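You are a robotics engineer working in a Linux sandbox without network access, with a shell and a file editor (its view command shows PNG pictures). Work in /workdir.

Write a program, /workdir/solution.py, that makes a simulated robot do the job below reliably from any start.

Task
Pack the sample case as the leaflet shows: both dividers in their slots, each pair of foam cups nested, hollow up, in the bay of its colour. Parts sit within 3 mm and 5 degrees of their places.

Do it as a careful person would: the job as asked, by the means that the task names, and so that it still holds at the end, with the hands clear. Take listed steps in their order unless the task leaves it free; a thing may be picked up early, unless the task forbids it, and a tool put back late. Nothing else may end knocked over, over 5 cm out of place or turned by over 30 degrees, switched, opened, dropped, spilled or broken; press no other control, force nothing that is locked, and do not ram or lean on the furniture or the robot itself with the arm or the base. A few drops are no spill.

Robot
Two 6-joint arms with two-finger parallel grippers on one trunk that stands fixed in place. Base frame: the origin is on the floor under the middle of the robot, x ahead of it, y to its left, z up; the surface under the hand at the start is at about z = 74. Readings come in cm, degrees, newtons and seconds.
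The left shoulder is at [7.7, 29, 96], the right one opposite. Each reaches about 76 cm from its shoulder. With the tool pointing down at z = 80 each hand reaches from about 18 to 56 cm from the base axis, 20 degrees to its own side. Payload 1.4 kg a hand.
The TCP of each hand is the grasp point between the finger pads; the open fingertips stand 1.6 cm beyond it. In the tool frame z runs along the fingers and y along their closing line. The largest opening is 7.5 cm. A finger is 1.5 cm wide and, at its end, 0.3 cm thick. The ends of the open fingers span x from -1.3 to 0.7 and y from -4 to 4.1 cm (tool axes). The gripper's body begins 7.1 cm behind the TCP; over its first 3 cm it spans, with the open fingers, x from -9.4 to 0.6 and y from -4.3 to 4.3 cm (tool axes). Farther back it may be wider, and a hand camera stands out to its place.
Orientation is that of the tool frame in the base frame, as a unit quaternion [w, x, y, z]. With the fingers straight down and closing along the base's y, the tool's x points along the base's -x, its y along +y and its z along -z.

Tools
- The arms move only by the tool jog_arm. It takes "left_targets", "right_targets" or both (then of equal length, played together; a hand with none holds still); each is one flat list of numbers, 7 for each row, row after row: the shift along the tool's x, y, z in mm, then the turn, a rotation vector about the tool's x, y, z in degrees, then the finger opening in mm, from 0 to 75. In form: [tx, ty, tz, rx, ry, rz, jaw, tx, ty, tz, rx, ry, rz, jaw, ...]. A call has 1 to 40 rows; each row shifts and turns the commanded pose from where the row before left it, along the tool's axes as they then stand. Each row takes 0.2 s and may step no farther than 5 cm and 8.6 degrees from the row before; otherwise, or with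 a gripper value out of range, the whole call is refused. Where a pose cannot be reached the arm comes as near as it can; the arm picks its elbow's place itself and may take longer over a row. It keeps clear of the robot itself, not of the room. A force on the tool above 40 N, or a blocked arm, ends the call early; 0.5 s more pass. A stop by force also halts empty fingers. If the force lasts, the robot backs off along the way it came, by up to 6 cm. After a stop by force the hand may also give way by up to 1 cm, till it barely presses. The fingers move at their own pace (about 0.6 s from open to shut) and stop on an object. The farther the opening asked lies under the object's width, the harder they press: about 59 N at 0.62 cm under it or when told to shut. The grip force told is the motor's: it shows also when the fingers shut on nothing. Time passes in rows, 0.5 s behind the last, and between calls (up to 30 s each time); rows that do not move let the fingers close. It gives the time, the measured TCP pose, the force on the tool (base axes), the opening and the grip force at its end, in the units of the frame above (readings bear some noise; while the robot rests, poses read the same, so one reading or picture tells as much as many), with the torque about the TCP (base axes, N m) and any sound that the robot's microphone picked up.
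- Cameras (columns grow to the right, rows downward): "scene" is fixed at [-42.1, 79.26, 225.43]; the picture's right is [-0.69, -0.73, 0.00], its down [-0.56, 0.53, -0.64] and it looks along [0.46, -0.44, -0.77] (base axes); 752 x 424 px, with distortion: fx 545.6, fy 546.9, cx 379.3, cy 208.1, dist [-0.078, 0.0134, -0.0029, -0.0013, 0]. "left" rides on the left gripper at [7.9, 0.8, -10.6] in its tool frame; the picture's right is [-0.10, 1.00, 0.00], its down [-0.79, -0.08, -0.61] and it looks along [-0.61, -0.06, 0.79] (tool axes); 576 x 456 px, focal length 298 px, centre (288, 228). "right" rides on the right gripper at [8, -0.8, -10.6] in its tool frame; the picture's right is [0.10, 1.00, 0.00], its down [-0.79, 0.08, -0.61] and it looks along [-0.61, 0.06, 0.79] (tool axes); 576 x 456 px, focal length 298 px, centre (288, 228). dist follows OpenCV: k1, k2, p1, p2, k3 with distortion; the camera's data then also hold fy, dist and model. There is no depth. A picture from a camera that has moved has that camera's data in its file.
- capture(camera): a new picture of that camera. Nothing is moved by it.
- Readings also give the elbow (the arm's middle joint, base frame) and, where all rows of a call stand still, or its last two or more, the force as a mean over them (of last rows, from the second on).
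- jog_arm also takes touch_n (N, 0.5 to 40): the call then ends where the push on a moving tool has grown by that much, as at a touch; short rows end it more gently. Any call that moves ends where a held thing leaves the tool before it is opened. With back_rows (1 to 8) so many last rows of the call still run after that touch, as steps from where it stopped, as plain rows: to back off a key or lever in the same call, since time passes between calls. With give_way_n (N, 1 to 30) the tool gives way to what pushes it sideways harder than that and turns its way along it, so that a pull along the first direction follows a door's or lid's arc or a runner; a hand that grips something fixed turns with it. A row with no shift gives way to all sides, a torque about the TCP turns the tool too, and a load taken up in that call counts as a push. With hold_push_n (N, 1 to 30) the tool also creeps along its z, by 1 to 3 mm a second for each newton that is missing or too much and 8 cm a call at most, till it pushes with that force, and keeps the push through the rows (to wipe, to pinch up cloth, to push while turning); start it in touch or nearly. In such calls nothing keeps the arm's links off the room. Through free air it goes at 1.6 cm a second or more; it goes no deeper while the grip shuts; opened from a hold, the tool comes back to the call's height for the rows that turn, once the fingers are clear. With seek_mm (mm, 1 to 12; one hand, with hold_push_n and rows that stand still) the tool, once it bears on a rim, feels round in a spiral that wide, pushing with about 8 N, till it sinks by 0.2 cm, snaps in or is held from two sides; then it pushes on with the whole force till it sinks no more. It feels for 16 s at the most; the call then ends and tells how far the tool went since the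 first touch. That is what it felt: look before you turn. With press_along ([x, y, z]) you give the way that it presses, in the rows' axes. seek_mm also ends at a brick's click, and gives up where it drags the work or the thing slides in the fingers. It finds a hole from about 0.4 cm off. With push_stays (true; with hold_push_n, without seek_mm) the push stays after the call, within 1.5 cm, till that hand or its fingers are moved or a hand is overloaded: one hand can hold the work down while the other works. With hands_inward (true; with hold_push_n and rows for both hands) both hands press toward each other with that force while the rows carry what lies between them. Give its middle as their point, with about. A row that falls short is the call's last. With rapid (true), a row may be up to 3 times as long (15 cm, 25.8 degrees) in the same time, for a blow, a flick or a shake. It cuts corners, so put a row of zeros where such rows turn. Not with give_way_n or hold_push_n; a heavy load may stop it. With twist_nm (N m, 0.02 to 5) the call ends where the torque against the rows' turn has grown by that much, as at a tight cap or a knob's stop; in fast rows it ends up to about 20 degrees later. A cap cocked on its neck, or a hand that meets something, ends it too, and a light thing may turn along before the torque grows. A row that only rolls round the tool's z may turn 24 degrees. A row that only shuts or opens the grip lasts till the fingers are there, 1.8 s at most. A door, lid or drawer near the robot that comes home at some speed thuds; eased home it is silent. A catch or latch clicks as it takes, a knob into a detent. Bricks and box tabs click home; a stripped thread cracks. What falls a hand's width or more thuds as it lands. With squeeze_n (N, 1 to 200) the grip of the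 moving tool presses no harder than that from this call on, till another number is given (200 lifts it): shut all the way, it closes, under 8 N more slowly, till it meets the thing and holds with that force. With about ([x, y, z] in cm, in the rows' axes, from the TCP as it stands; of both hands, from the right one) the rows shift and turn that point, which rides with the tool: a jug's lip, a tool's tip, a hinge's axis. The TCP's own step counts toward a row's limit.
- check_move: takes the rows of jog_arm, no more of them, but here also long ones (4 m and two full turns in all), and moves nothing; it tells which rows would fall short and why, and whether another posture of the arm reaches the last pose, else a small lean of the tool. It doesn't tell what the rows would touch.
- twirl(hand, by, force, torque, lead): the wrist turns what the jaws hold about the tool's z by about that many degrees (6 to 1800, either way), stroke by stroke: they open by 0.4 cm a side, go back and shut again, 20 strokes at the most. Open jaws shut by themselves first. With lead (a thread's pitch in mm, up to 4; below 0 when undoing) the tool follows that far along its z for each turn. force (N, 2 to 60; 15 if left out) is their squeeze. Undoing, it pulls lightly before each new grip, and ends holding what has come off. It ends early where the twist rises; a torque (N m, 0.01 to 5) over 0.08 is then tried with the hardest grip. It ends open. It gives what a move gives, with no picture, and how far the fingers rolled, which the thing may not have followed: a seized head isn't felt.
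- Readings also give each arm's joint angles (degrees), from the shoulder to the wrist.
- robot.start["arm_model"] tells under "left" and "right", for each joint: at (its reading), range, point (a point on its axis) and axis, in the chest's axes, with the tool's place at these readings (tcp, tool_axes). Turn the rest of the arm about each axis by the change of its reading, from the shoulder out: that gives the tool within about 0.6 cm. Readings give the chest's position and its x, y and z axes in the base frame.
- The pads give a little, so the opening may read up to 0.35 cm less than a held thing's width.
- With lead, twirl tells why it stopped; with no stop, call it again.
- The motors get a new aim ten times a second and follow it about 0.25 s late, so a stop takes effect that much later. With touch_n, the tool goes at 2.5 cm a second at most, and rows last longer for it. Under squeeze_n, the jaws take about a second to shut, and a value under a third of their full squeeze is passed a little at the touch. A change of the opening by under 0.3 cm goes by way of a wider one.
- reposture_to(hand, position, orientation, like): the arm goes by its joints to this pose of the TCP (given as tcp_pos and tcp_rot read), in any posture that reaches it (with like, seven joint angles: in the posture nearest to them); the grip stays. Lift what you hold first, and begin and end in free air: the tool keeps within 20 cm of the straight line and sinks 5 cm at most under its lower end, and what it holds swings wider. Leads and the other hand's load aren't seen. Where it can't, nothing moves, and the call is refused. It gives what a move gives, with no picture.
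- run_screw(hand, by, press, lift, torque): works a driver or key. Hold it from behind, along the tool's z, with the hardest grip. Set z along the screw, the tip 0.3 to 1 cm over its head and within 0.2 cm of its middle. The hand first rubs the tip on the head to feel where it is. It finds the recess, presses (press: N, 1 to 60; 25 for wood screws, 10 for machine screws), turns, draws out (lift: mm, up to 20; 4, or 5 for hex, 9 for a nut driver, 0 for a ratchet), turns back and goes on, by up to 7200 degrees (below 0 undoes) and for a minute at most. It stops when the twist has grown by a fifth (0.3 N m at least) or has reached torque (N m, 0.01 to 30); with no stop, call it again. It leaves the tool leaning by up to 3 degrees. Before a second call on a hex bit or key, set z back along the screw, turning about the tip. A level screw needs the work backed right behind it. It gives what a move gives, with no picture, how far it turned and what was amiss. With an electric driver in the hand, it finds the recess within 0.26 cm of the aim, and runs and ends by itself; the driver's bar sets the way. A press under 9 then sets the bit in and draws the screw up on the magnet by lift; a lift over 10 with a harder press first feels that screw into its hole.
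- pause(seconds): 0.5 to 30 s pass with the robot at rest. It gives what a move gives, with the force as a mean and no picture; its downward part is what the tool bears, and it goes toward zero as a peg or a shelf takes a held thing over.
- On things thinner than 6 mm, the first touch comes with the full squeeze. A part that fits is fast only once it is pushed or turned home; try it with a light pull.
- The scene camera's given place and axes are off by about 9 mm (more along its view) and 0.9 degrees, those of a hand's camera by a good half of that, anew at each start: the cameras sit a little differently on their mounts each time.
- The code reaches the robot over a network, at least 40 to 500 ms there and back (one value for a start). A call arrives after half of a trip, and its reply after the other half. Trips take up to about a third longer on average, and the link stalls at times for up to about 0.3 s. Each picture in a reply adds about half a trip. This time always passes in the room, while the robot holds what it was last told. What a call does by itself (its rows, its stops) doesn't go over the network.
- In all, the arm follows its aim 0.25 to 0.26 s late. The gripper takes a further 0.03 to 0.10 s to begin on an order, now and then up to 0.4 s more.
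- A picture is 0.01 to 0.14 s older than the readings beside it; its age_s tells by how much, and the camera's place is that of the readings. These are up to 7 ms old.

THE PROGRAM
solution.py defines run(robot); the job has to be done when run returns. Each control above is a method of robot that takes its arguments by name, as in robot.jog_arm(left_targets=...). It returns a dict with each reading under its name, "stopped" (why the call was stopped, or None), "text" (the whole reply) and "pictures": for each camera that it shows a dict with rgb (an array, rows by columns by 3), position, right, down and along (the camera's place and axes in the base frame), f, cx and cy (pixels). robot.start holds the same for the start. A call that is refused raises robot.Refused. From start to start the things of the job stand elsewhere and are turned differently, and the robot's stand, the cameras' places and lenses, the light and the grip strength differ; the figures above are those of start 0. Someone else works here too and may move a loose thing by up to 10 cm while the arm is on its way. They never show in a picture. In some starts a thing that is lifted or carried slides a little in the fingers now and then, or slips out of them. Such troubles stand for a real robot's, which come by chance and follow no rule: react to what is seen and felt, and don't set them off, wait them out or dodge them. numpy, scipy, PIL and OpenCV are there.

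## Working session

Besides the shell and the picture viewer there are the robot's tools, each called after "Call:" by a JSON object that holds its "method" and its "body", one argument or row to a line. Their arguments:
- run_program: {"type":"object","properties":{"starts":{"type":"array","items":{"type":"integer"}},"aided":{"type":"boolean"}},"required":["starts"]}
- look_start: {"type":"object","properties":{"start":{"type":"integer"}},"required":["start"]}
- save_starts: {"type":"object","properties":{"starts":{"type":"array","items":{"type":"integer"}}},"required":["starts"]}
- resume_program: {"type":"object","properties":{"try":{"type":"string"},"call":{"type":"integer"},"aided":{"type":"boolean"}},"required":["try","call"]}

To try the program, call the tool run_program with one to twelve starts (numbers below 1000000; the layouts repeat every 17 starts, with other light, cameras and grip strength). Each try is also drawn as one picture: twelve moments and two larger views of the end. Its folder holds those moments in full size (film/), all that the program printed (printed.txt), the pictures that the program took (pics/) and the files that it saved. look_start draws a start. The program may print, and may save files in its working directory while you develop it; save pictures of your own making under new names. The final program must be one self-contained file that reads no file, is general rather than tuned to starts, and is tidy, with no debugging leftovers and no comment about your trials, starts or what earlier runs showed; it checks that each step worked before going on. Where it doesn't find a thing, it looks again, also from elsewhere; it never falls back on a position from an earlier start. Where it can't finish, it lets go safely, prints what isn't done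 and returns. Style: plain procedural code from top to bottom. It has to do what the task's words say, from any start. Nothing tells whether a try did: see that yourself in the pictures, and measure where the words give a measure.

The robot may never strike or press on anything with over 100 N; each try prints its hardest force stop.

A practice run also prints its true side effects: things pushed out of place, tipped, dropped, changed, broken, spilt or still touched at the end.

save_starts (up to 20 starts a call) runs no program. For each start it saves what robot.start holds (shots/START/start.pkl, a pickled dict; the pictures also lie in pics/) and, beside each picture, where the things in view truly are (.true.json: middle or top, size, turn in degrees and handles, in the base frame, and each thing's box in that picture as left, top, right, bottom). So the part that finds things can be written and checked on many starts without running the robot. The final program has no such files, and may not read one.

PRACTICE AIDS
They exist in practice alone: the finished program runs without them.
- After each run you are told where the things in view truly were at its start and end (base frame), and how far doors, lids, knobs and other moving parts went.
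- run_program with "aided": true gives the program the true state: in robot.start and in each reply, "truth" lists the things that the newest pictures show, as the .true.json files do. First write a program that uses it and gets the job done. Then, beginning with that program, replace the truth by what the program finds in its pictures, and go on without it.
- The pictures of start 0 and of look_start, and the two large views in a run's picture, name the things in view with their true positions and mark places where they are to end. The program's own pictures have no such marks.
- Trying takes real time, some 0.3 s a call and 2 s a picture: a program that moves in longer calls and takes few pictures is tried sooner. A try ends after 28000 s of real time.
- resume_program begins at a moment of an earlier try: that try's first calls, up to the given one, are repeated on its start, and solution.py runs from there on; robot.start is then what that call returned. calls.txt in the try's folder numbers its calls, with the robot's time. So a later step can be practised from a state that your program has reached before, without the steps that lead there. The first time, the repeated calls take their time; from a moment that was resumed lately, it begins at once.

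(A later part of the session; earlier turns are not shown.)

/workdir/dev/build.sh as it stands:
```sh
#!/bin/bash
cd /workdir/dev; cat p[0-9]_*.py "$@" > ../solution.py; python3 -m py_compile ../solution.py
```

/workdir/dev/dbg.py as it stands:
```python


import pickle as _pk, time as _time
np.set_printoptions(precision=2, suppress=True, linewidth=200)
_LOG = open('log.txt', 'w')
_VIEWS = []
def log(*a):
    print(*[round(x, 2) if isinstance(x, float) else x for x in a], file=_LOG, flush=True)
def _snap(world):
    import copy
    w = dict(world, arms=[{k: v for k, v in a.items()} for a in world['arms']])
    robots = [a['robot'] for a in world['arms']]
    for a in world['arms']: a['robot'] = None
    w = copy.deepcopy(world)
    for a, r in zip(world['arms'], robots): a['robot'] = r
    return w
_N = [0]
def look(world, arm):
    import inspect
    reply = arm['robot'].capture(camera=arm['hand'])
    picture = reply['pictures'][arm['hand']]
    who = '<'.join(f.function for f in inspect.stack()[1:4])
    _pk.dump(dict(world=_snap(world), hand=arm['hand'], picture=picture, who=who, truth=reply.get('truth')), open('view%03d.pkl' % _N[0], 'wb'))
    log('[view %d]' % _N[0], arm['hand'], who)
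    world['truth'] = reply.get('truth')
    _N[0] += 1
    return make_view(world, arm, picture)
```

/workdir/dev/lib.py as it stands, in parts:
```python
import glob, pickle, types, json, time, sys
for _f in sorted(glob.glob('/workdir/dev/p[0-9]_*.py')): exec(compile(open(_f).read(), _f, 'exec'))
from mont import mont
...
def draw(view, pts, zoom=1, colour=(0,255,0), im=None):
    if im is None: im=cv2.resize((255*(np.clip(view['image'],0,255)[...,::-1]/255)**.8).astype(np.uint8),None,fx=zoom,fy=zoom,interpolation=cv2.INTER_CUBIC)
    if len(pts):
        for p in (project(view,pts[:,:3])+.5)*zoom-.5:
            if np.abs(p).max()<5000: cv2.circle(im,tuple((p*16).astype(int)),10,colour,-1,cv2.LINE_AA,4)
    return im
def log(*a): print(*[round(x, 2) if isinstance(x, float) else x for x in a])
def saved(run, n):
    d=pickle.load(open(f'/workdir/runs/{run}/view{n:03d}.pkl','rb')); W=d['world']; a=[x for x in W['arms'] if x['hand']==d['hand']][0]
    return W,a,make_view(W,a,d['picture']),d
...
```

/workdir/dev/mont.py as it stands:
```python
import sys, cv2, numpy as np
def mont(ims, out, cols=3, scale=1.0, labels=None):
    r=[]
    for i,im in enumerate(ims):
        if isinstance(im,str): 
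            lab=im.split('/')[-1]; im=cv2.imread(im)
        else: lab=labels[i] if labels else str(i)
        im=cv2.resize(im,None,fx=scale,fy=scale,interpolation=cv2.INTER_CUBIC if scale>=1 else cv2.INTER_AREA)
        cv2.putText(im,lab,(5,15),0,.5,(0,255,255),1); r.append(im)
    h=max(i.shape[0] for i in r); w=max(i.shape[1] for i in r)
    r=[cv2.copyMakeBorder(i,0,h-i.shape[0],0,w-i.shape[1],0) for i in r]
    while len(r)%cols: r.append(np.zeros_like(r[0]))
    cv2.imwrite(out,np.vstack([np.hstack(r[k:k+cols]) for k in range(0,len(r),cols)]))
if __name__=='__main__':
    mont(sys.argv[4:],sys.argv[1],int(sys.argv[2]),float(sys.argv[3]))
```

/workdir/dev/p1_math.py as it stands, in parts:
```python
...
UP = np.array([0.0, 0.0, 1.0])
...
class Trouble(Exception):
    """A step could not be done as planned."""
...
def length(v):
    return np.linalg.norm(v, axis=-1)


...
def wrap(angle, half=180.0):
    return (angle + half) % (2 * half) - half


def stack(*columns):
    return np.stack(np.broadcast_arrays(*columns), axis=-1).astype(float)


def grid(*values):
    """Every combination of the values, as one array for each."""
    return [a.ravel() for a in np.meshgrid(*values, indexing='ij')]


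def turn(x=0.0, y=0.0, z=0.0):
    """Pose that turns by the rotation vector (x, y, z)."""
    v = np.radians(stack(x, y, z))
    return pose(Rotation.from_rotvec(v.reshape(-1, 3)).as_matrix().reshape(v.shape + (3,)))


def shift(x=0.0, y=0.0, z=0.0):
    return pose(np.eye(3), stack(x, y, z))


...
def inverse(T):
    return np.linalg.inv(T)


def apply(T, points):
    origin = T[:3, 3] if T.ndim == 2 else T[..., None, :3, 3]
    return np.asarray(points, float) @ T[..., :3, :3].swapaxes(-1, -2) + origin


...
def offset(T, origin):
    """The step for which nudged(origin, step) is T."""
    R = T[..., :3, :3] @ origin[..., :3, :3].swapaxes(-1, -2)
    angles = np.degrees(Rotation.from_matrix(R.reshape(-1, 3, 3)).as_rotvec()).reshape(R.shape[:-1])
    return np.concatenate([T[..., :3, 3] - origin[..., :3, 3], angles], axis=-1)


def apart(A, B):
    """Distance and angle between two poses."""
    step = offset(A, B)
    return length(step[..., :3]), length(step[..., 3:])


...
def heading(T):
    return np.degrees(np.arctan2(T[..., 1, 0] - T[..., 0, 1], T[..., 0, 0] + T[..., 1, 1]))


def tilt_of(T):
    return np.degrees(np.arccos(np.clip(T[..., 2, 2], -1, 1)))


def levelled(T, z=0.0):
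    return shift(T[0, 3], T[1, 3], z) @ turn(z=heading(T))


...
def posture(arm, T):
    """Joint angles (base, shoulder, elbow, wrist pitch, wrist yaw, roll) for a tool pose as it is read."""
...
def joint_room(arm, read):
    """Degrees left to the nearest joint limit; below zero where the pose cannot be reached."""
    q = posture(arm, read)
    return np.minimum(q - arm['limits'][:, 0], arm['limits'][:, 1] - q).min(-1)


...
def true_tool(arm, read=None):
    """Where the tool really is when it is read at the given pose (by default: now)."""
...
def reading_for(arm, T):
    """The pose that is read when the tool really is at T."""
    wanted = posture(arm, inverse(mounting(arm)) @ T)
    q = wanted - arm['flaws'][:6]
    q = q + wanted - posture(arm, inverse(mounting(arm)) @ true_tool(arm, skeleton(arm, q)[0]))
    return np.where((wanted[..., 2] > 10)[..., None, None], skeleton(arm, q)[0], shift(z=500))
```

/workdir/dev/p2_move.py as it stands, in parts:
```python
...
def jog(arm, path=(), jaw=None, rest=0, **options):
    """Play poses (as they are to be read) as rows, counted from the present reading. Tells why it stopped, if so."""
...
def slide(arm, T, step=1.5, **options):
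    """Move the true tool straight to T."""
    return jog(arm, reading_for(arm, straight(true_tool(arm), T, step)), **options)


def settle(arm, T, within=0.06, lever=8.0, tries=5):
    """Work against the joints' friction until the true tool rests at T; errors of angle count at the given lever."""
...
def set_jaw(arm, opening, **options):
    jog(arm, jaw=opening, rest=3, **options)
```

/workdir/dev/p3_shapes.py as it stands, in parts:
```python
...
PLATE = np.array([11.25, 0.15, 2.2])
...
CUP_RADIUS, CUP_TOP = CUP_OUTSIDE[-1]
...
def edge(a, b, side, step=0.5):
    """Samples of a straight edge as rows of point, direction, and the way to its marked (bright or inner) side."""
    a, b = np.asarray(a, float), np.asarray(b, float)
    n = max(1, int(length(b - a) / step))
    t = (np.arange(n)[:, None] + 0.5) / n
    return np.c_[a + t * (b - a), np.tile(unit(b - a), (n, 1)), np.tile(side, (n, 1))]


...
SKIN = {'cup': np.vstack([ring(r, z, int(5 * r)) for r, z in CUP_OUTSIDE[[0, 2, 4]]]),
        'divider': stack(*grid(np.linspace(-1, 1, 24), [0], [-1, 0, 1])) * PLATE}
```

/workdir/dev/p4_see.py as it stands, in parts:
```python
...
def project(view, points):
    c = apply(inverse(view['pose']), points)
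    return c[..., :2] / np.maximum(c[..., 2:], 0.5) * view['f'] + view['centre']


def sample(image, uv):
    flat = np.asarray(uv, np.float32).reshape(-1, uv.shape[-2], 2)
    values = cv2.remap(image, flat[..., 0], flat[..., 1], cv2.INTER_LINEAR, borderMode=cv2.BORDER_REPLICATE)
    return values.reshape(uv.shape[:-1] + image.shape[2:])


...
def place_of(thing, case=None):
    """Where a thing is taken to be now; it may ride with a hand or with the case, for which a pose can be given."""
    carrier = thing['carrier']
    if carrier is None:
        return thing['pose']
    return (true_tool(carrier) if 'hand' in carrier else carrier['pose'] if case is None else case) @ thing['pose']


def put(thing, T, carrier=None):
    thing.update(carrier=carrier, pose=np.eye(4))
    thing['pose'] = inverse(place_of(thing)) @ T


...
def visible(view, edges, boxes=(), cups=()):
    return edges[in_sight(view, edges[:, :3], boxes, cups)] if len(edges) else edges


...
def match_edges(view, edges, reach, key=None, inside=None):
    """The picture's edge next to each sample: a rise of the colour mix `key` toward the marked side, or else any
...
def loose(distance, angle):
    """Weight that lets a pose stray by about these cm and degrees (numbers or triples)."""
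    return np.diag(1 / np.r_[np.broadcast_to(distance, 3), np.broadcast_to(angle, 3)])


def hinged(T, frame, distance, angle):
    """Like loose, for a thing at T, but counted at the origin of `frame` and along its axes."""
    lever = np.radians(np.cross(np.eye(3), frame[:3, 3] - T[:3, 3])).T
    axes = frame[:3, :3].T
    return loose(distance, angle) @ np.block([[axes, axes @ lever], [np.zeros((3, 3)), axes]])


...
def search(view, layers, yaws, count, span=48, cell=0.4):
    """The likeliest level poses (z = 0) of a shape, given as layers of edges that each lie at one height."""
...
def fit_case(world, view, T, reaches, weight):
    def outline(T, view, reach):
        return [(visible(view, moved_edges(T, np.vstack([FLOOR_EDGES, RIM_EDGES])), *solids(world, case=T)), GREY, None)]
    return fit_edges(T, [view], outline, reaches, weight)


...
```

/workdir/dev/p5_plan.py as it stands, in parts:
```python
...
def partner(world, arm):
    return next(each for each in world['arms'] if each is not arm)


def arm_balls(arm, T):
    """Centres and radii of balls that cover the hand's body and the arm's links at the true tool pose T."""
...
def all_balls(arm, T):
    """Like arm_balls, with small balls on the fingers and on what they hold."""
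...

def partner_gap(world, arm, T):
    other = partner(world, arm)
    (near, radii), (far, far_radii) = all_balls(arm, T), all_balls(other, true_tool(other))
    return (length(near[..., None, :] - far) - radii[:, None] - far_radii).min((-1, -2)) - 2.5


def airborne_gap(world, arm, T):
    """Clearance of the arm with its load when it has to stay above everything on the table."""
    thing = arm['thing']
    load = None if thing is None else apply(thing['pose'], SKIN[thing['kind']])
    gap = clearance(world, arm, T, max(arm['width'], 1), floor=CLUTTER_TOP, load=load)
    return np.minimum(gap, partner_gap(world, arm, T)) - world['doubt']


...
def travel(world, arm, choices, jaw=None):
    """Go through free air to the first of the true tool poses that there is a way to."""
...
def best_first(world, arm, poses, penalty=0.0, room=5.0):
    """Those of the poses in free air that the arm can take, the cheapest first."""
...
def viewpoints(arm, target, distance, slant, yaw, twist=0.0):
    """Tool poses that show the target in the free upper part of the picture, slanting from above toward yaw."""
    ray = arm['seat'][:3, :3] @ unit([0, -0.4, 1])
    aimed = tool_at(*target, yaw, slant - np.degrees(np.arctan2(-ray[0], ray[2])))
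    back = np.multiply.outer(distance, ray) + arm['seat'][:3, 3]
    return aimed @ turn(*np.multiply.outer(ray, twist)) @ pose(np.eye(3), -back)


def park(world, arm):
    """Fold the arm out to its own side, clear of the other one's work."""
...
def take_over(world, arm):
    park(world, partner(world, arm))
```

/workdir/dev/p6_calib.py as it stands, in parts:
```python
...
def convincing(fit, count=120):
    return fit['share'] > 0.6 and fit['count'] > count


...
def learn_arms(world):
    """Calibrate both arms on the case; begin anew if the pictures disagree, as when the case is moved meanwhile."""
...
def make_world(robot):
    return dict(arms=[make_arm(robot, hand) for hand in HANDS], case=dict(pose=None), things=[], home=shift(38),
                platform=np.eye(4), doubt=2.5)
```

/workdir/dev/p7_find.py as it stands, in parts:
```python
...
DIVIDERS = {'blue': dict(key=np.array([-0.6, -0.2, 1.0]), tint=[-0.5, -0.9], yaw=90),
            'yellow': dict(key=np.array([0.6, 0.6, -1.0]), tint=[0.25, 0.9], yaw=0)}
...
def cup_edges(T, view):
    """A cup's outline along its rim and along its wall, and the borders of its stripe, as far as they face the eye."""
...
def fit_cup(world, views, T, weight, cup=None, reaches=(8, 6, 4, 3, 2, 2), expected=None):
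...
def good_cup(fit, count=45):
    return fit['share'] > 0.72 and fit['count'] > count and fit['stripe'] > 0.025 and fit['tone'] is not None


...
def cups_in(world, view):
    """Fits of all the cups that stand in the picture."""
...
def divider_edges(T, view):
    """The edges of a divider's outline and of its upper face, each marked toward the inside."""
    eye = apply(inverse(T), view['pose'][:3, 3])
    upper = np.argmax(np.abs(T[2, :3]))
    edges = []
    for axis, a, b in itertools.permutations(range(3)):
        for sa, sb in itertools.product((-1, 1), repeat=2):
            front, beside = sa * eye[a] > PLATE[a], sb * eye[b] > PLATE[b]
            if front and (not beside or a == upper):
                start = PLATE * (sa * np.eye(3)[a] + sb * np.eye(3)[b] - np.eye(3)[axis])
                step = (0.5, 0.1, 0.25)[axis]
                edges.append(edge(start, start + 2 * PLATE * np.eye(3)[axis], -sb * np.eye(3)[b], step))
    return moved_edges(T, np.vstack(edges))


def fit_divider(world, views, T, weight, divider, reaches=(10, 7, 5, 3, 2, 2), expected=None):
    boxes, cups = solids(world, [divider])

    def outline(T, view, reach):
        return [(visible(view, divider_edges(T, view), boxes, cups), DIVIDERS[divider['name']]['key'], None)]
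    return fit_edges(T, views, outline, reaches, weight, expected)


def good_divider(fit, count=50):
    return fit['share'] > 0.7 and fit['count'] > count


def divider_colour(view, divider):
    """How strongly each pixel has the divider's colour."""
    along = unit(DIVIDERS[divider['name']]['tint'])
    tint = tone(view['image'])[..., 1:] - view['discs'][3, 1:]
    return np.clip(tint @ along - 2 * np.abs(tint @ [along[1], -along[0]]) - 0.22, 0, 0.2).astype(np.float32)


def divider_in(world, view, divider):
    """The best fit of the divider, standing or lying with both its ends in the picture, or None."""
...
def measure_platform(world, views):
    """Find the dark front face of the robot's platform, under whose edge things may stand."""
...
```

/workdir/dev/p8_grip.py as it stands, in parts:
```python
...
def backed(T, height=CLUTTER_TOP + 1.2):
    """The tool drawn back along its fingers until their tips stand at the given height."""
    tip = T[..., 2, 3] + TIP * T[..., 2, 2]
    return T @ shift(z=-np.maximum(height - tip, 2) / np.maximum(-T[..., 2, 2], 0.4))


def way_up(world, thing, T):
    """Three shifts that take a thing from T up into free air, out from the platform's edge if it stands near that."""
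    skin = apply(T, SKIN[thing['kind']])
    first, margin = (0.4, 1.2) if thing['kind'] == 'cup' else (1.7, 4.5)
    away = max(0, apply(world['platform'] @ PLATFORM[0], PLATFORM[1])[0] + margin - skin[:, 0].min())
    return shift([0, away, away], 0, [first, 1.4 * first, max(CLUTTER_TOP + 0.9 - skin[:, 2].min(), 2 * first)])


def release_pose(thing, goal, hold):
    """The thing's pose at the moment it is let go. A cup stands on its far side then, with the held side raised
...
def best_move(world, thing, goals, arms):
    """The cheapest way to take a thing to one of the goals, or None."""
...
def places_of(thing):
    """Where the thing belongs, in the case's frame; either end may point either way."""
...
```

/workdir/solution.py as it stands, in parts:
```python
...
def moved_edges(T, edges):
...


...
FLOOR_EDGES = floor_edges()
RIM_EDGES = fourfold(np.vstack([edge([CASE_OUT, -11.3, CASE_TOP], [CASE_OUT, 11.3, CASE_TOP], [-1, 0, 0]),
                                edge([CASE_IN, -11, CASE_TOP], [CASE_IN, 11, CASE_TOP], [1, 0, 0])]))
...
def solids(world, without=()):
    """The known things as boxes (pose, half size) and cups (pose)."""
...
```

```bash
cd /workdir/dev; sed -i 's/p\[0-9\]_\*/p[0-9a-z]_*/' build.sh lib.py
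cat > p9_track.py <<'E'


# ---------------------------------------------------------------- keeping track of things

def make_things():
    things = [dict(kind='divider', name=name) for name in DIVIDERS]
    things += [dict(kind='cup', name=f'{name} cup', bay=bay, layer=0) for bay, name in enumerate(BAY_NAMES) for _ in (0, 1)]
    return [dict(thing, pose=None, carrier=None, packed=False) for thing in things]


def fit_thing(world, views, T, weight, thing, reaches=(8, 6, 4, 3, 2, 2)):
    if thing['kind'] == 'cup':
        fit = fit_cup(world, views, T, weight, thing, reaches)
        return dict(fit, good=good_cup(fit, 35))
    fit = fit_divider(world, views, T, weight, thing, reaches)
    return dict(fit, good=good_divider(fit, 25))


def sight_case(world, view):
    """The case's pose as this picture shows it, or None."""
    weight = loose([0.3, 0.3, 0.15], [0.3, 0.3, 0.7])
    fit = fit_case(world, view, levelled(world['case']['pose']), (7, 5, 3, 2, 2), weight)
    log('   case', offset(fit['pose'], world['case']['pose']), fit['count'], fit['share'])
    return fit['pose'] if convincing(fit, 30) else None


def at_rest(world, view, fit, cup):
    """A cup's pose from its fit; one that is nearly level is taken to stand on its foot."""
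    T = fit['pose']
    if tilt_of(T) < 7:
        T = levelled(T @ shift(z=CUP_TOP), T[2, 3])
        T = fit_cup(world, [view], T, loose([0.5, 0.5, 0.3], [0.1, 0.1, 5]), cup, (4, 3, 2))['pose']
    return T


def notice(world, view):
    """Note the cups and missing dividers that the picture shows."""
    for fit in cups_in(world, view):
        bay = np.argmin(length((fit['tone'] + [0.12, 0, 0] - view['discs']) * [0.6, 1, 1]))
        pair = [t for t in world['things'] if t.get('bay') == bay and all(t is not arm['thing'] for arm in world['arms'])]
        distances = [5 if t['pose'] is None else length(place_of(t)[:3, 3] - fit['pose'][:3, 3]) for t in pair]
        for distance, k in sorted(zip(distances, range(2))):
            if not pair[k]['packed']:
                put(pair[k], at_rest(world, view, fit, pair[k]))
                log('   noticed', pair[k]['name'], distance, pair[k]['pose'][:3, 3], tilt_of(pair[k]['pose']))
            if not pair[k]['packed'] or distance < 3:
                break
    for divider in world['things'][:2]:
        fit = divider_in(world, view, divider) if divider['pose'] is None else None
        if fit:
            put(divider, fit['pose'])
            log('   noticed', divider['name'], fit['pose'][:3, 3], heading(fit['pose']), tilt_of(fit['pose']))


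def look_at(world, target, arms, slants=(0, 10, 20, 30, 40), distances=(30, 34), toward=None):
    """Take a picture of the target with the first of the arms that can, if given looking `toward` about that heading."""
    distance, slant, yaw, twist = grid(distances, slants, np.arange(-180, 180, 15), [0, 20, -20])
    penalty = np.abs(slant - slants[0]) / 25 - distance / 20 + (0 if toward is None else np.abs(wrap(yaw - toward)) / 40)
    for arm in arms:
        poses = viewpoints(arm, target, distance, slant, yaw, twist)
        if arm['thing'] is None and (joint_room(arm, reading_for(arm, poses)) > 5).any():
            take_over(world, arm)
            choices = best_first(world, arm, poses, penalty)
            if len(choices):
                travel(world, arm, choices, jaw=0)
                return look(world, arm)
    return None


def arms_for(world, point):
    """Both arms, first the one on the point's side."""
    return world['arms'] if point[1] > 0 else world['arms'][::-1]


def survey(world, wanted, near=None):
    """Look over the table, beginning near the given point, until the wanted things are all found."""
    spots = [(-16, 0), (-8, 24), (-11, 41), (8, 39), (-8, -24), (-11, -41), (8, -39), (8, 21), (8, -21), (0, 0)]
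    spots = apply(world['home'], [(x, y, 2) for x, y in spots])
    if near is not None:
        spots = np.vstack([[near[0], near[1], 2], spots[np.argsort(length(spots - near))]])
    views = []
    for (spot, slants) in [(spot, slants) for slants in ((0, 10, 20, 30, 40), (40, 30, 20)) for spot in spots]:
        if all(thing['pose'] is not None for thing in wanted):
            break
        view = look_at(world, spot, arms_for(world, spot), slants)
        if view is not None:
            notice(world, view)
            views.append(view)
    return views
E
cat > pa_handle.py <<'E'


# ---------------------------------------------------------------- handling

SQUEEZE = {'cup': 15, 'divider': 15}


def firmly(stopped):
    if stopped:
        raise Trouble(f'the arm was stopped: {stopped}')


def sight_resting(world, arm, thing):
    """Look at a thing that the hand is about to take. Tells how far it is from where it was thought to be."""
    view, before = look(world, arm), place_of(thing)
    weight = loose([0.6, 0.6, 0.3], [3, 3, 4]) if thing['kind'] == 'cup' else hinged(before, before, [0.3, 0.4, 0.1], [0.3, 0.3, 1])
    fit = fit_thing(world, [view], before, weight, thing)
    log('   resting', thing['name'], offset(fit['pose'], before), fit['count'], fit['share'], fit['good'])
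    if not fit['good']:
        thing.update(pose=None, last=before[:3, 3], packed=False)
        raise Trouble(f"the {thing['name']} is not where it was")
    put(thing, fit['pose'], thing['carrier'])
    return apart(fit['pose'], before)


def sight_held(world, arm, views):
    """Measure how the thing sits in the fingers."""
    thing, pads = arm['thing'], true_tool(arm) @ shift(-0.3, 0, 0.9)
    fits = []
    for swing, slip in ((0, 0), (8, 0), (-8, 0), (0, 0.5), (18, 0.3), (-18, 0.3), (30, 0.3), (-30, 0.3)):
        T = pads @ shift(z=slip) @ turn(y=swing) @ inverse(pads) @ place_of(thing)
        fits.append(fit_thing(world, views, T, hinged(T, pads, [0.5, 0.15, 0.3], [1.5, 5, 1.5]), thing))
        if fits[-1]['good'] and fits[-1]['share'] > 0.88:
            break
    fit = max(fits, key=lambda fit: fit['good'] * fit['share'] * fit['count'])
    log('   held', thing['name'], offset(inverse(pads) @ fit['pose'], inverse(pads) @ place_of(thing)), fit['count'], fit['share'], fit['good'], len(fits), 'width', arm['width'])
    if not fit['good']:
        thing.update(last=place_of(thing)[:3, 3], pose=None, carrier=None)
        arm['thing'] = None
        raise Trouble(f"the {thing['name']} is not in the fingers")
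    put(thing, fit['pose'], arm)


def pick_up(world, thing, goals):
    """Take the thing with a grip that suits one of the goals, and lift it clear. Gives the arm and that goal's index."""
    for _ in range(4):
        move = best_move(world, thing, goals, world['arms'])
        if move is None:
            raise Trouble(f"there is no grip that takes the {thing['name']} to its place")
        arm = move['arm']
        log('move', thing['name'], arm['hand'], move['cost'], move['goal'])
        take_over(world, arm)
        travel(world, arm, backed(place_of(thing) @ move['grip']), jaw=10 * OPEN[thing['kind']])
        distance, angle = sight_resting(world, arm, thing)
        if distance < 0.7 and angle < 6:
            break
    firmly(slide(arm, place_of(thing) @ move['grip'] @ shift(z=-2)))
    settle(arm, place_of(thing) @ move['grip'] @ shift(z=-2), 0.1)
    sight_resting(world, arm, thing)
    start = place_of(thing)
    grip = start @ move['grip']
    firmly(slide(arm, grip, 0.7))
    settle(arm, grip, 0.08, 3)
    log('   at grip', offset(true_tool(arm), grip))
    set_jaw(arm, 0, squeeze_n=SQUEEZE[thing['kind']])
    thing.update(carrier=arm, pose=inverse(move['hold']), packed=False)
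    arm['thing'] = thing
    for lift in way_up(world, thing, start):
        firmly(slide(arm, lift @ grip, 1.0))
    jog(arm, rest=2)
    sight_held(world, arm, [look(world, arm)])
    return arm, move['goal']


def tool_for(world, arm, place, lift=np.eye(4)):
    """The tool pose that holds the thing ready to be let go at its place in the case, shifted by lift."""
    hold = inverse(arm['thing']['pose'])
    return lift @ release_pose(arm['thing'], world['case']['pose'] @ place, hold) @ hold


def post_watcher(world, arm, place):
    """Bring the other hand's camera to where it sees the face of the divider that the arm is about to insert."""
    other, T = partner(world, arm), world['case']['pose'] @ place
    distance, slant, yaw, twist = grid([26, 30, 34, 38], [40, 48, 56, 64], np.arange(-180, 180, 10), [0, 20, -20])
    poses = viewpoints(other, T[:3, 3] + 3 * UP, distance, slant, yaw, twist)
    askew = np.abs(wrap(yaw - heading(T) - 90, 90))
    eyes = (poses @ other['seat'])[:, :3, 3]
    targets = apply(T, [[-11, 0, 4], [0, 0, 4], [11, 0, 4]])
    sights = targets + np.linspace(0.15, 1, 8)[:, None, None] * (eyes[:, None, None] - targets)
    balls, radii = arm_balls(arm, true_tool(arm))
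    hidden = ((length(sights[..., None, :] - balls) - radii).min((1, 3)) < 1).sum(1)
    penalty = (askew / 35) ** 2 + distance / 12 + np.abs(slant - 56) / 25 + 2 * hidden
    choices = best_first(world, other, poses, penalty)
    clear = [partner_gap(world, other, choices, tool_for(world, arm, place, shift(z=z))) > 0.7 for z in (0, 3)]
    travel(world, other, choices[clear[0] & clear[1]], jaw=0)


def sight_work(world, arm, watched):
    """Measure the case and the held thing anew, if `watched` with the other hand's camera as well."""
    views = [look(world, arm)]
    case = sight_case(world, views[0])
    if case is not None:
        world['case']['pose'] = case
    if watched:
        view = look(world, partner(world, arm))
        seen = sight_case(world, view)
        if seen is not None:
            views.append(dict(view, pose=world['case']['pose'] @ inverse(seen) @ view['pose']))
    sight_held(world, arm, views)
    return case is not None


def let_go(world, arm, carrier=None):
    """Open the fingers a little and draw them out along themselves."""
    thing = arm['thing']
    if thing is not None:
        put(thing, place_of(thing), carrier)
        set_jaw(arm, 10 * LOOSE[thing['kind']])
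        arm['thing'] = None
    tool = true_tool(arm)
    slide(arm, tool @ shift(z=-1.6), 0.5)
    slide(arm, backed(tool))
    jog(arm, rest=1)


def set_down(world, arm, place):
    """Carry the held thing to its place in the case, lower it under the cameras' watch and let it go."""
    thing = arm['thing']
    divider = thing['kind'] == 'divider'
    high = way_up(world, thing, world['case']['pose'] @ place)[-1]
    travel(world, arm, tool_for(world, arm, place, high))
    sight_work(world, arm, False)
    if divider:
        post_watcher(world, arm, place)
        sight_work(world, arm, True)
    for height, within in ((4.85, 0.07), (3.5, 0.15), (1.5, 0.2), (0, 0.12)) if divider else ((high[2, 3] - 1, 0.3), (0.9, 0.1)):
        for _ in range(4):
            tool = tool_for(world, arm, place, shift(z=height))
            firmly(slide(arm, tool, 0.8))
            settle(arm, tool, 0.6 * within, 11 if divider else 5)
            sight_work(world, arm, divider)
            wanted = tool_for(world, arm, place, shift(z=height)) @ thing['pose']
            miss = length(apply(place_of(thing), SKIN[thing['kind']]) - apply(wanted, SKIN[thing['kind']])).max()
            log('   at', height, 'miss', miss, offset(place_of(thing), wanted), 'tool', offset(true_tool(arm), tool))
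            if miss < 1.5 * within:
                break
    if not divider:
        tool = tool_for(world, arm, place)
        firmly(slide(arm, tool, 0.5))
        settle(arm, tool, 0.06, 4)
        log('   release', offset(true_tool(arm), tool))
    let_go(world, arm, world['case'])
    put(thing, world['case']['pose'] @ place, world['case'])
    thing['packed'] = True
    view = look(world, arm)
    case = sight_case(world, view)
    case = world['case']['pose'] if case is None else case
    fit = fit_thing(world, [view], case @ place, loose(0.4, 3), thing)
    log('RESULT', thing['name'], offset(fit['pose'], case @ place), fit['count'], fit['share'], fit['good'])
E
cat > x6.py <<'E'


def run(robot):
    world = make_world(robot)
    learn_arms(world)
    world['things'] = make_things()
    measure_platform(world, survey(world, world['things']))
    log('platform', world['platform'][:3, 3])
    for thing in world['things'][:2]:
        arm, k = pick_up(world, thing, world['case']['pose'] @ places_of(thing))
        set_down(world, arm, places_of(thing)[k])
    for layer in (0, 1):
        for bay in range(4):
            thing = [t for t in world['things'] if t.get('bay') == bay and not t['packed']][0]
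            thing['layer'] = layer
            arm, k = pick_up(world, thing, world['case']['pose'] @ places_of(thing))
            set_down(world, arm, places_of(thing)[k])
    for arm in world['arms']: park(world, arm)
E
python3 - <<'E'
def sub(f,a,b,n=1):
    s=open(f).read(); assert s.count(a)>=1,(f,a); open(f,'w').write(s.replace(a,b))
sub('p3_shapes.py',"WALLS =","BAY_NAMES = ('black', 'pink', 'beige', 'white')\nWALLS =")
sub('p5_plan.py','''def partner_gap(world, arm, T):
    other = partner(world, arm)
    (near, radii), (far, far_radii) = all_balls(arm, T), all_balls(other, true_tool(other))
''','''def partner_gap(world, arm, T, other_at=None):
    other = partner(world, arm)
    (near, radii), (far, far_radii) = all_balls(arm, T), all_balls(other, true_tool(other) if other_at is None else other_at)
''')
E
./build.sh dbg.py x6.py
```

```text
(no output)
```

Call:
{"method": "run_program", "body": {
  "starts": [4],
  "aided": true
}}

```text
start 4: the program crashed; ended at 194 s after 73 calls; force stops 0; side effects: samples lower is still touched; picture: runs/009_start4/film.png
truly, at the start (base frame, cm): slotted divider middle [31.2, 5.5, 77.0], turned -90.0 degrees; slotted divider middle [27.7, 5.5, 77.0], turned -90.0 degrees; foam cup middle [49.0, 25.5, 76.6], turned -90.0 degrees; foam cup middle [35.0, -14.5, 76.6], turned -10.0 degrees; foam cup middle [52.7, -29.7, 76.6], turned -120.0 degrees; foam cup middle [28.1, 41.4, 76.6], turned -78.0 degrees; foam cup middle [49.0, -14.5, 76.6], turned 4.0 degrees; foam cup middle [31.8, 28.8, 76.6], turned -2.0 degrees; foam cup middle [51.6, 38.3, 76.6], turned -160.0 degrees; foam cup middle [35.0, -28.0, 76.6], turned 131.0 degrees; sample case board middle [42.0, 5.5, 75.1],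 turned -90.0 degrees; sample case middle [46.0, 5.5, 77.3], turned -90.0 degrees; sample case leaflet middle [70.4, 11.5, 87.3], turned -88.0 degrees
truly, at the end (base frame, cm): slotted divider middle [46.1, 5.6, 84.1], turned -90.0 degrees; slotted divider middle [27.7, 5.5, 77.0], turned -90.0 degrees; foam cup middle [49.0, 25.5, 76.6], turned -90.0 degrees; foam cup middle [35.0, -14.5, 76.6], turned -10.0 degrees; foam cup middle [52.7, -29.7, 76.6], turned -120.0 degrees; foam cup middle [28.1, 41.4, 76.6], turned -78.0 degrees; foam cup middle [49.0, -14.5, 76.6], turned 4.0 degrees; foam cup middle [31.8, 28.8, 76.6], turned -2.0 degrees; foam cup middle [51.6, 38.3, 76.6], turned -160.0 degrees; foam cup middle [35.0, -28.0, 76.6], turned 131.0 degrees; sample case middle [46.0, 5.5, 77.3], turned -90.0 degrees; sample case board middle [42.0, 5.5, 75.1], turned -90.0 degrees; sample case leaflet middle [70.4, 11.5, 87.3], turned -88.0 degrees
Traceback (most recent call last):
  File "solution.py", line 1359, in run
    set_down(world, arm, places_of(thing)[k])
    ~~~~~~~~^^^^^^^^^^^^^^^^^^^^^^^^^^^^^^^^^
  File "solution.py", line 1296, in set_down
    post_watcher(world, arm, place)
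    ~~~~~~~~~~~~^^^^^^^^^^^^^^^^^^^
  File "solution.py", line 1257, in post_watcher
    travel(world, other, choices[clear[0] & clear[1]], jaw=0)
    ~~~~~~^^^^^^^^^^^^^^^^^^^^^^^^^^^^^^^^^^^^^^^^^^^^^^^^^^^
  File "solution.py", line 685, in travel
    raise Trouble(f"no free way for the {arm['hand']} arm")
<run_path>.Trouble: no free way for the right arm
```

```bash
cd /workdir/runs/009_start4; grep -v '^\[view' log.txt | tail -32; wc -l solution.py; cat > /workdir/dev/v.py <<'E'
# v.py run n1 n2 ... : montage with the world's model drawn
from lib import *
run=sys.argv[1]; ims=[]; labs=[]; zoom=float(__import__('os').environ.get('Z',1))
for n in map(int,sys.argv[2:]):
    W,a,v,d=saved(run,n); im=draw(v,[],zoom)
    if not __import__('os').environ.get('RAW'):
        b,c=solids(W)
        draw(v,visible(v,moved_edges(W['case']['pose'],np.vstack([FLOOR_EDGES,RIM_EDGES])),b,c),zoom,im=im)
        for t in W['things']:
            if t['pose'] is None: continue
            e=np.vstack(cup_edges(place_of(t),v)) if t['kind']=='cup' else divider_edges(place_of(t),v)
            draw(v,visible(v,e,*solids(W,[t])),zoom,(0,0,255),im)
    ims.append(im); labs.append('%d %s %s'%(n,a['hand'],d['who'][:40]))
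mont(ims,'../tmp/m.png',int(__import__('os').environ.get('C',3)),1,labs)
E
grep '^\[view' log.txt | tail -8; cd /workdir/dev; python3 v.py 009_start4 19 20 21 22
```

```text
   noticed white cup 0.22 [52.72 38.06  0.06] 0.0
   noticed pink cup 5 [ 53.27 -30.26  -0.04] 0.02
   noticed beige cup 0.27 [ 49.68 -15.03   0.03] 0.01
   noticed white cup 5 [ 35.59 -28.39   0.02] 0.01
   noticed black cup 0.35 [ 35.73 -14.92  -0.06] 0.02
   noticed white cup 0.13 [ 35.59 -28.58   0.05] 0.01
   noticed pink cup 0.17 [ 53.42 -30.34  -0.06] 0.0
   noticed white cup 0.19 [ 35.71 -28.48  -0.07] 0.01
   noticed beige cup 0.21 [32.69 28.59 -0.23] 0.01
   noticed black cup 0.21 [50.03 25.13 -0.08] 0.02
   noticed pink cup 0.37 [29.31 41.21  0.07] 0.01
   noticed white cup 0.15 [52.73 37.88  0.09] 0.01
   noticed white cup 0.15 [ 35.69 -28.43  -0.01] 0.01
   noticed beige cup 0.16 [ 49.81 -15.06  -0.04] 0.01
   noticed black cup 0.07 [ 35.9  -14.94   0.01] 0.01
   noticed pink cup 0.07 [ 53.37 -30.21  -0.06] 0.0
   noticed beige cup 0.45 [32.78 28.48 -0.14] 0.01
   noticed beige cup 0.19 [32.94 28.46 -0.13] 0.01
   noticed pink cup 0.26 [29.28 41.02 -0.1 ] 0.0
   noticed beige cup 0.2 [ 49.89 -15.29  -0.16] 0.01
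   noticed black cup 0.25 [50.16 24.94 -0.19] 0.0
   noticed white cup 0.62 [53.18 37.97 -0.31] 0.01
   noticed black cup 0.36 [ 35.55 -15.07   0.02] 0.01
   noticed yellow [28.71  5.06  2.02] 89.73 0.64
platform [0.85 0.   0.31]
move blue left 0.45 0
   resting blue [-0.03  0.15 -0.07 -0.01  1.    0.28] 145 0.83 True
   resting blue [-0.03 -0.12 -0.01  0.03  0.7  -0.12] 123 0.74 True
   at grip [ 0.03  0.01 -0.05 -0.18  0.08  0.19]
   held blue [ 0.07  0.01  0.36  0.02  0.34 -0.16] 58 0.82 True 8 width 0.27
   case [-0.01  0.04 -0.02 -0.11 -0.02  0.05] 525 0.89
   held blue [-0.45 -0.02 -0.49  1.73 -9.18 -0.62] 56 0.82 True 8 width 0.27
1366 solution.py
[view 21] left look_at<survey<run
[view 22] right look_at<survey<run
[view 23] left look_at<survey<run
[view 24] left look_at<survey<run
[view 25] left sight_resting<pick_up<run
[view 26] left sight_resting<pick_up<run
[view 27] left pick_up<run<<module>
[view 28] left sight_work<set_down<run
```

```bash
cd /workdir/dev; python3 v.py 009_start4 14 25 26 27 28 24
```

```text
(no output)
```

View /workdir/tmp/m.png

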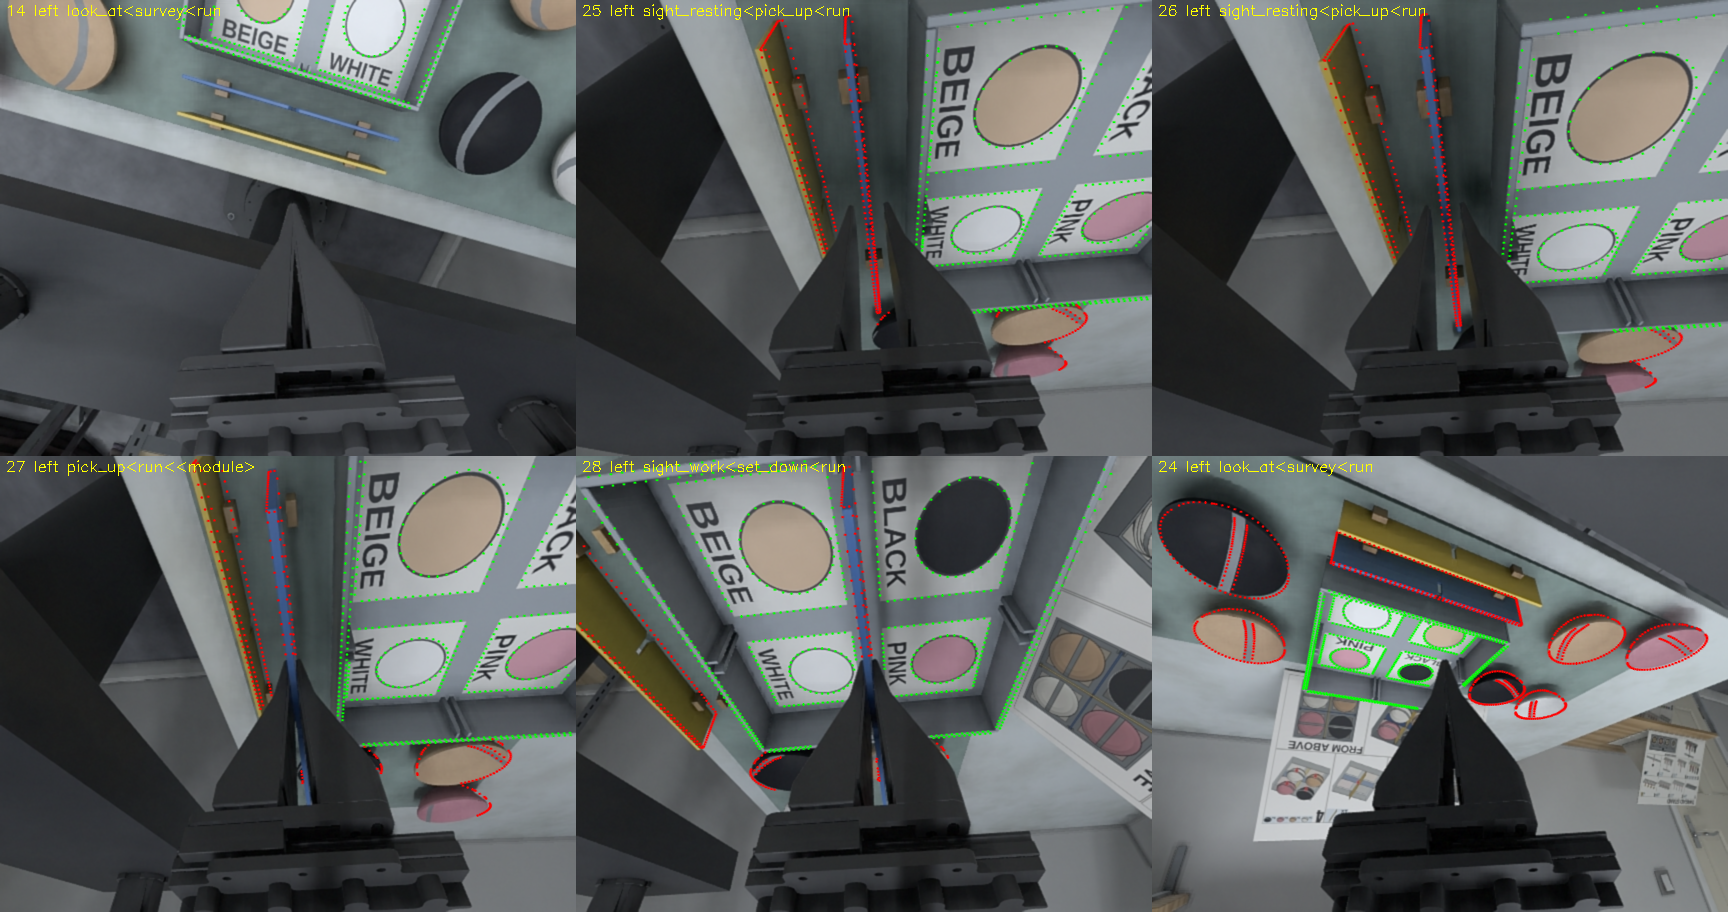

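```bash
cd /workdir/dev; cat > t25.py <<'E'
from lib import *
W,a,v,d=saved('009_start4',14)
for divider in W['things'][:2]:
    colour = divider_colour(v, divider); print(divider['name'],colour.max(),(colour>0).sum())
    middle=shift(z=2.2)
    top = np.abs(middle[:3, :3] @ PLATE) * [[1, 1, 2], [-1, 1, 2], [-1, -1, 2], [1, -1, 2], [1, 1, 2]]
    outline = np.vstack([edge(a, b, UP) for a, b in zip(top, top[1:])])
    for score, T in search(dict(v, image=np.dstack([300 * colour] * 3)), [outline], np.arange(0, 180, 3), 3):
        T = T @ middle
        fit = fit_divider(W, [v], T, hinged(T, T, [1.5, 0.7, 0.3], [0.3, 0.5, 3]), divider)
        face = apply(fit['pose'], stack(*grid(np.linspace(-10.7, 10.7, 12), [0], [0.5, 2])))
        print(score,T[:3,3],heading(T),fit['pose'][:3,3],heading(fit['pose']),fit['count'],fit['share'],sample(colour, project(v, face)))
W,arm,v,d=saved('009_start4',28)
place=places_of(arm['thing'])[0]
other, T = partner(W, arm), W['case']['pose'] @ place
distance, slant, yaw, twist = grid([26, 30, 34, 38], [40, 48, 56, 64], np.arange(-180, 180, 10), [0, 20, -20])
poses = viewpoints(other, T[:3, 3] + 3 * UP, distance, slant, yaw, twist)
room=joint_room(other,reading_for(other,poses)); ok=np.flatnonzero(room>5); print(len(ok))
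gap=airborne_gap(W,other,poses[ok]); pg=partner_gap(W,other,poses[ok])
for i,g,p in zip(ok,gap,pg):
    if g>0.7 and twist[i]==0: print(distance[i],slant[i],yaw[i],twist[i],round(room[i]),round(g,1),round(p,1))
print(posture(arm,arm['read']))
E
python3 t25.py
```

```text
blue 0.2 1048
58.956260681152344 [31.8   4.94  2.2 ] 89.99999999999999 [32.01  4.94  2.29] 89.32176390671789 173 1.0 [0.2  0.2  0.2  0.2  0.2  0.2  0.2  0.2  0.2  0.2  0.2  0.2  0.2  0.2  0.2  0.2  0.2  0.2  0.2  0.14 0.2  0.2  0.2  0.2 ]
54.72105407714844 [32.2   6.94  2.2 ] 89.99999999999999 [32.04  7.21  2.21] 89.31976958564802 144 0.8323699421965318 [0.2  0.2  0.2  0.2  0.2  0.2  0.2  0.2  0.2  0.2  0.2  0.2  0.2  0.2  0.2  0.2  0.16 0.17 0.2  0.2  0.2  0.2  0.   0.  ]
54.71779251098633 [32.2   2.94  2.2 ] 89.99999999999999 [31.99  3.01  2.22] 89.33795858171577 147 0.8497109826589595 [0.   0.   0.2  0.2  0.2  0.2  0.2  0.2  0.2  0.2  0.2  0.2  0.2  0.2  0.2  0.2  0.2  0.2  0.2  0.2  0.2  0.15 0.2  0.2 ]
yellow 0.2 1291
44.46797561645508 [28.2   4.54  2.2 ] 89.99999999999999 [28.48  4.99  2.17] 89.32789084830118 100 0.5780346820809249 [0.2 0.2 0.2 0.2 0.2 0.2 0.2 0.2 0.2 0.2 0.2 0.2 0.2 0.2 0.2 0.2 0.2 0.2 0.2 0.2 0.2 0.2 0.2 0.2]
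43.080589294433594 [28.2   2.14  2.2 ] 89.99999999999999 [28.44  0.33  2.23] 89.33514082019684 79 0.45664739884393063 [0.  0.  0.  0.  0.2 0.  0.2 0.2 0.2 0.2 0.2 0.2 0.2 0.2 0.2 0.2 0.2 0.2 0.2 0.2 0.2 0.2 0.2 0.2]
38.96107482910156 [28.2  -0.26  2.2 ] 89.99999999999999 [28.42 -1.29  2.24] 89.35290014077137 71 0.41040462427745666 [0.  0.  0.  0.  0.  0.  0.2 0.2 0.2 0.2 0.2 0.2 0.2 0.2 0.2 0.2 0.2 0.2 0.2 0.2 0.2 0.2 0.2 0.2]
569
30 56 70 0 59 0.9 0.9
30 56 80 0 49 1.5 1.5
30 56 90 0 36 1.7 1.7
30 56 100 0 20 1.1 1.1
30 64 10 0 51 1.5 1.5
30 64 20 0 53 3.0 3.0
30 64 30 0 47 2.6 2.6
30 64 40 0 45 2.4 2.4
30 64 50 0 46 2.4 2.4
30 64 60 0 51 2.6 2.6
30 64 70 0 57 2.7 2.7
30 64 80 0 49 1.8 1.8
30 64 90 0 44 1.4 1.4
30 64 100 0 24 1.7 1.7
34 48 50 0 48 1.6 1.6
34 48 60 0 44 1.8 1.8
34 48 70 0 39 2.1 2.1
34 48 80 0 30 2.3 2.3
34 48 90 0 19 2.4 2.4
34 56 20 0 58 1.7 1.7
34 56 30 0 60 3.0 3.0
34 56 40 0 57 3.8 3.8
34 56 50 0 59 3.8 3.8
34 56 60 0 60 4.1 4.1
34 56 70 0 53 4.5 4.5
34 56 80 0 42 5.0 5.0
34 56 90 0 28 5.2 5.2
34 56 100 0 11 4.7 4.7
34 64 10 0 48 2.6 2.6
34 64 20 0 50 4.8 4.8
34 64 30 0 43 6.1 6.1
34 64 40 0 40 5.9 5.9
34 64 50 0 42 5.9 5.9
34 64 60 0 47 6.1 6.1
34 64 70 0 54 5.6 5.6
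34 64 80 0 47 4.7 4.7
34 64 90 0 36 4.4 4.4
34 64 100 0 14 4.7 4.7
38 40 60 0 22 0.7 0.7
38 40 70 0 17 1.0 1.0
38 40 80 0 8 1.2 1.2
38 48 30 0 41 1.7 1.7
38 48 40 0 43 3.1 3.1
38 48 50 0 42 4.5 4.5
38 48 60 0 39 4.9 4.9
38 48 70 0 32 5.1 5.1
38 48 80 0 23 5.3 5.3
38 48 90 0 11 5.4 5.4
38 56 10 0 43 0.8 0.8
38 56 20 0 52 3.2 3.2
38 56 30 0 57 5.6 5.6
38 56 40 0 55 7.1 7.1
38 56 50 0 57 7.4 7.4
38 56 60 0 54 7.6 7.6
38 56 70 0 46 8.0 8.0
38 56 80 0 35 8.5 8.5
38 56 90 0 20 8.6 8.6
38 64 10 0 45 4.0 4.0
38 64 20 0 48 6.8 6.8
38 64 30 0 40 8.0 9.2
38 64 40 0 37 8.3 9.4
38 64 50 0 39 9.4 9.4
38 64 60 0 46 9.6 9.6
38 64 70 0 51 9.0 9.0
38 64 80 0 44 8.3 8.3
38 64 90 0 26 8.0 8.0
[-28.65  49.5   47.09  82.74  -7.85 -61.55]
```

```bash
cd /workdir/dev; cat > sub.py <<'E'
def sub(f,a,b):
    s=open(f).read(); assert s.count(a)==1,(f,s.count(a),a); open(f,'w').write(s.replace(a,b))
def cut(f,a,b,new):
    s=open(f).read(); i=s.index(a); j=s.index(b,i+1) if b else len(s); open(f,'w').write(s[:i]+new+s[j:])
E
python3 - <<'E'
from sub import *
sub('p7_find.py',"            if front and (not beside or a == upper):\n","            broad = 2 * PLATE[a] * sb * eye[b] / (eye @ eye) * view['f'] > 6\n            if front and (not beside or a == upper and broad):\n")
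E
cat > t26.py <<'E'
from lib import *
W,a,v,d=saved('009_start4',14); dv=W['things'][1]
T=shift(28.2,4.54,2.2)@turn(z=90)
fit = fit_divider(W, [v], T, hinged(T, T, [1.5, 0.7, 0.3], [0.3, 0.5, 3]), dv); print(fit['count'],fit['share'],fit['pose'][:3,3],apply(inverse(T),v['pose'][:3,3]))
e=divider_edges(fit['pose'],v); m,n,g=match_edges(v,e,2,DIVIDERS['yellow']['key']); print(np.where(g,m,9))
im=draw(v,e,5,(0,0,255))[300:950,800:2100]; cv2.imwrite('../tmp/m.png',im)
E
python3 t26.py
```

```text
57 0.4453125 [28.42  4.97  2.11] [ 0.09 -3.3  34.39]
[ 9.    9.    2.21  9.    9.    9.    9.    9.    9.    9.    9.    9.    9.    9.    9.    9.    9.    9.    9.    9.    9.    9.    9.    9.    9.    9.    9.    9.
  9.    9.    9.    9.    9.   -1.97  9.    9.    9.    9.    9.    9.    9.    9.    9.    9.    9.    0.36  0.35  0.35  0.33  0.36  0.39  0.32  0.34  0.31  0.28  0.33
  0.31  0.34  0.27  0.26  0.3   0.22  0.3   0.28  0.28  0.33  0.25  0.34  0.29  0.25  0.26  0.22  0.21  0.2   0.2   0.24  0.22  0.27  0.3   0.25  0.17  0.3   0.24  0.17
  0.21  0.18  0.21  0.28  0.25  0.27 -0.78 -0.75 -0.94 -0.87  2.22  2.1   1.89  1.64  1.51  1.38  1.23  1.02  0.81  0.59  0.45  0.3   0.06 -0.1  -0.18 -0.35 -0.5  -1.36
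  9.    9.    2.1   1.63  1.51  1.43  1.33  1.05  0.74  0.62  0.5   0.29  0.04 -0.06 -0.11 -0.14]
```

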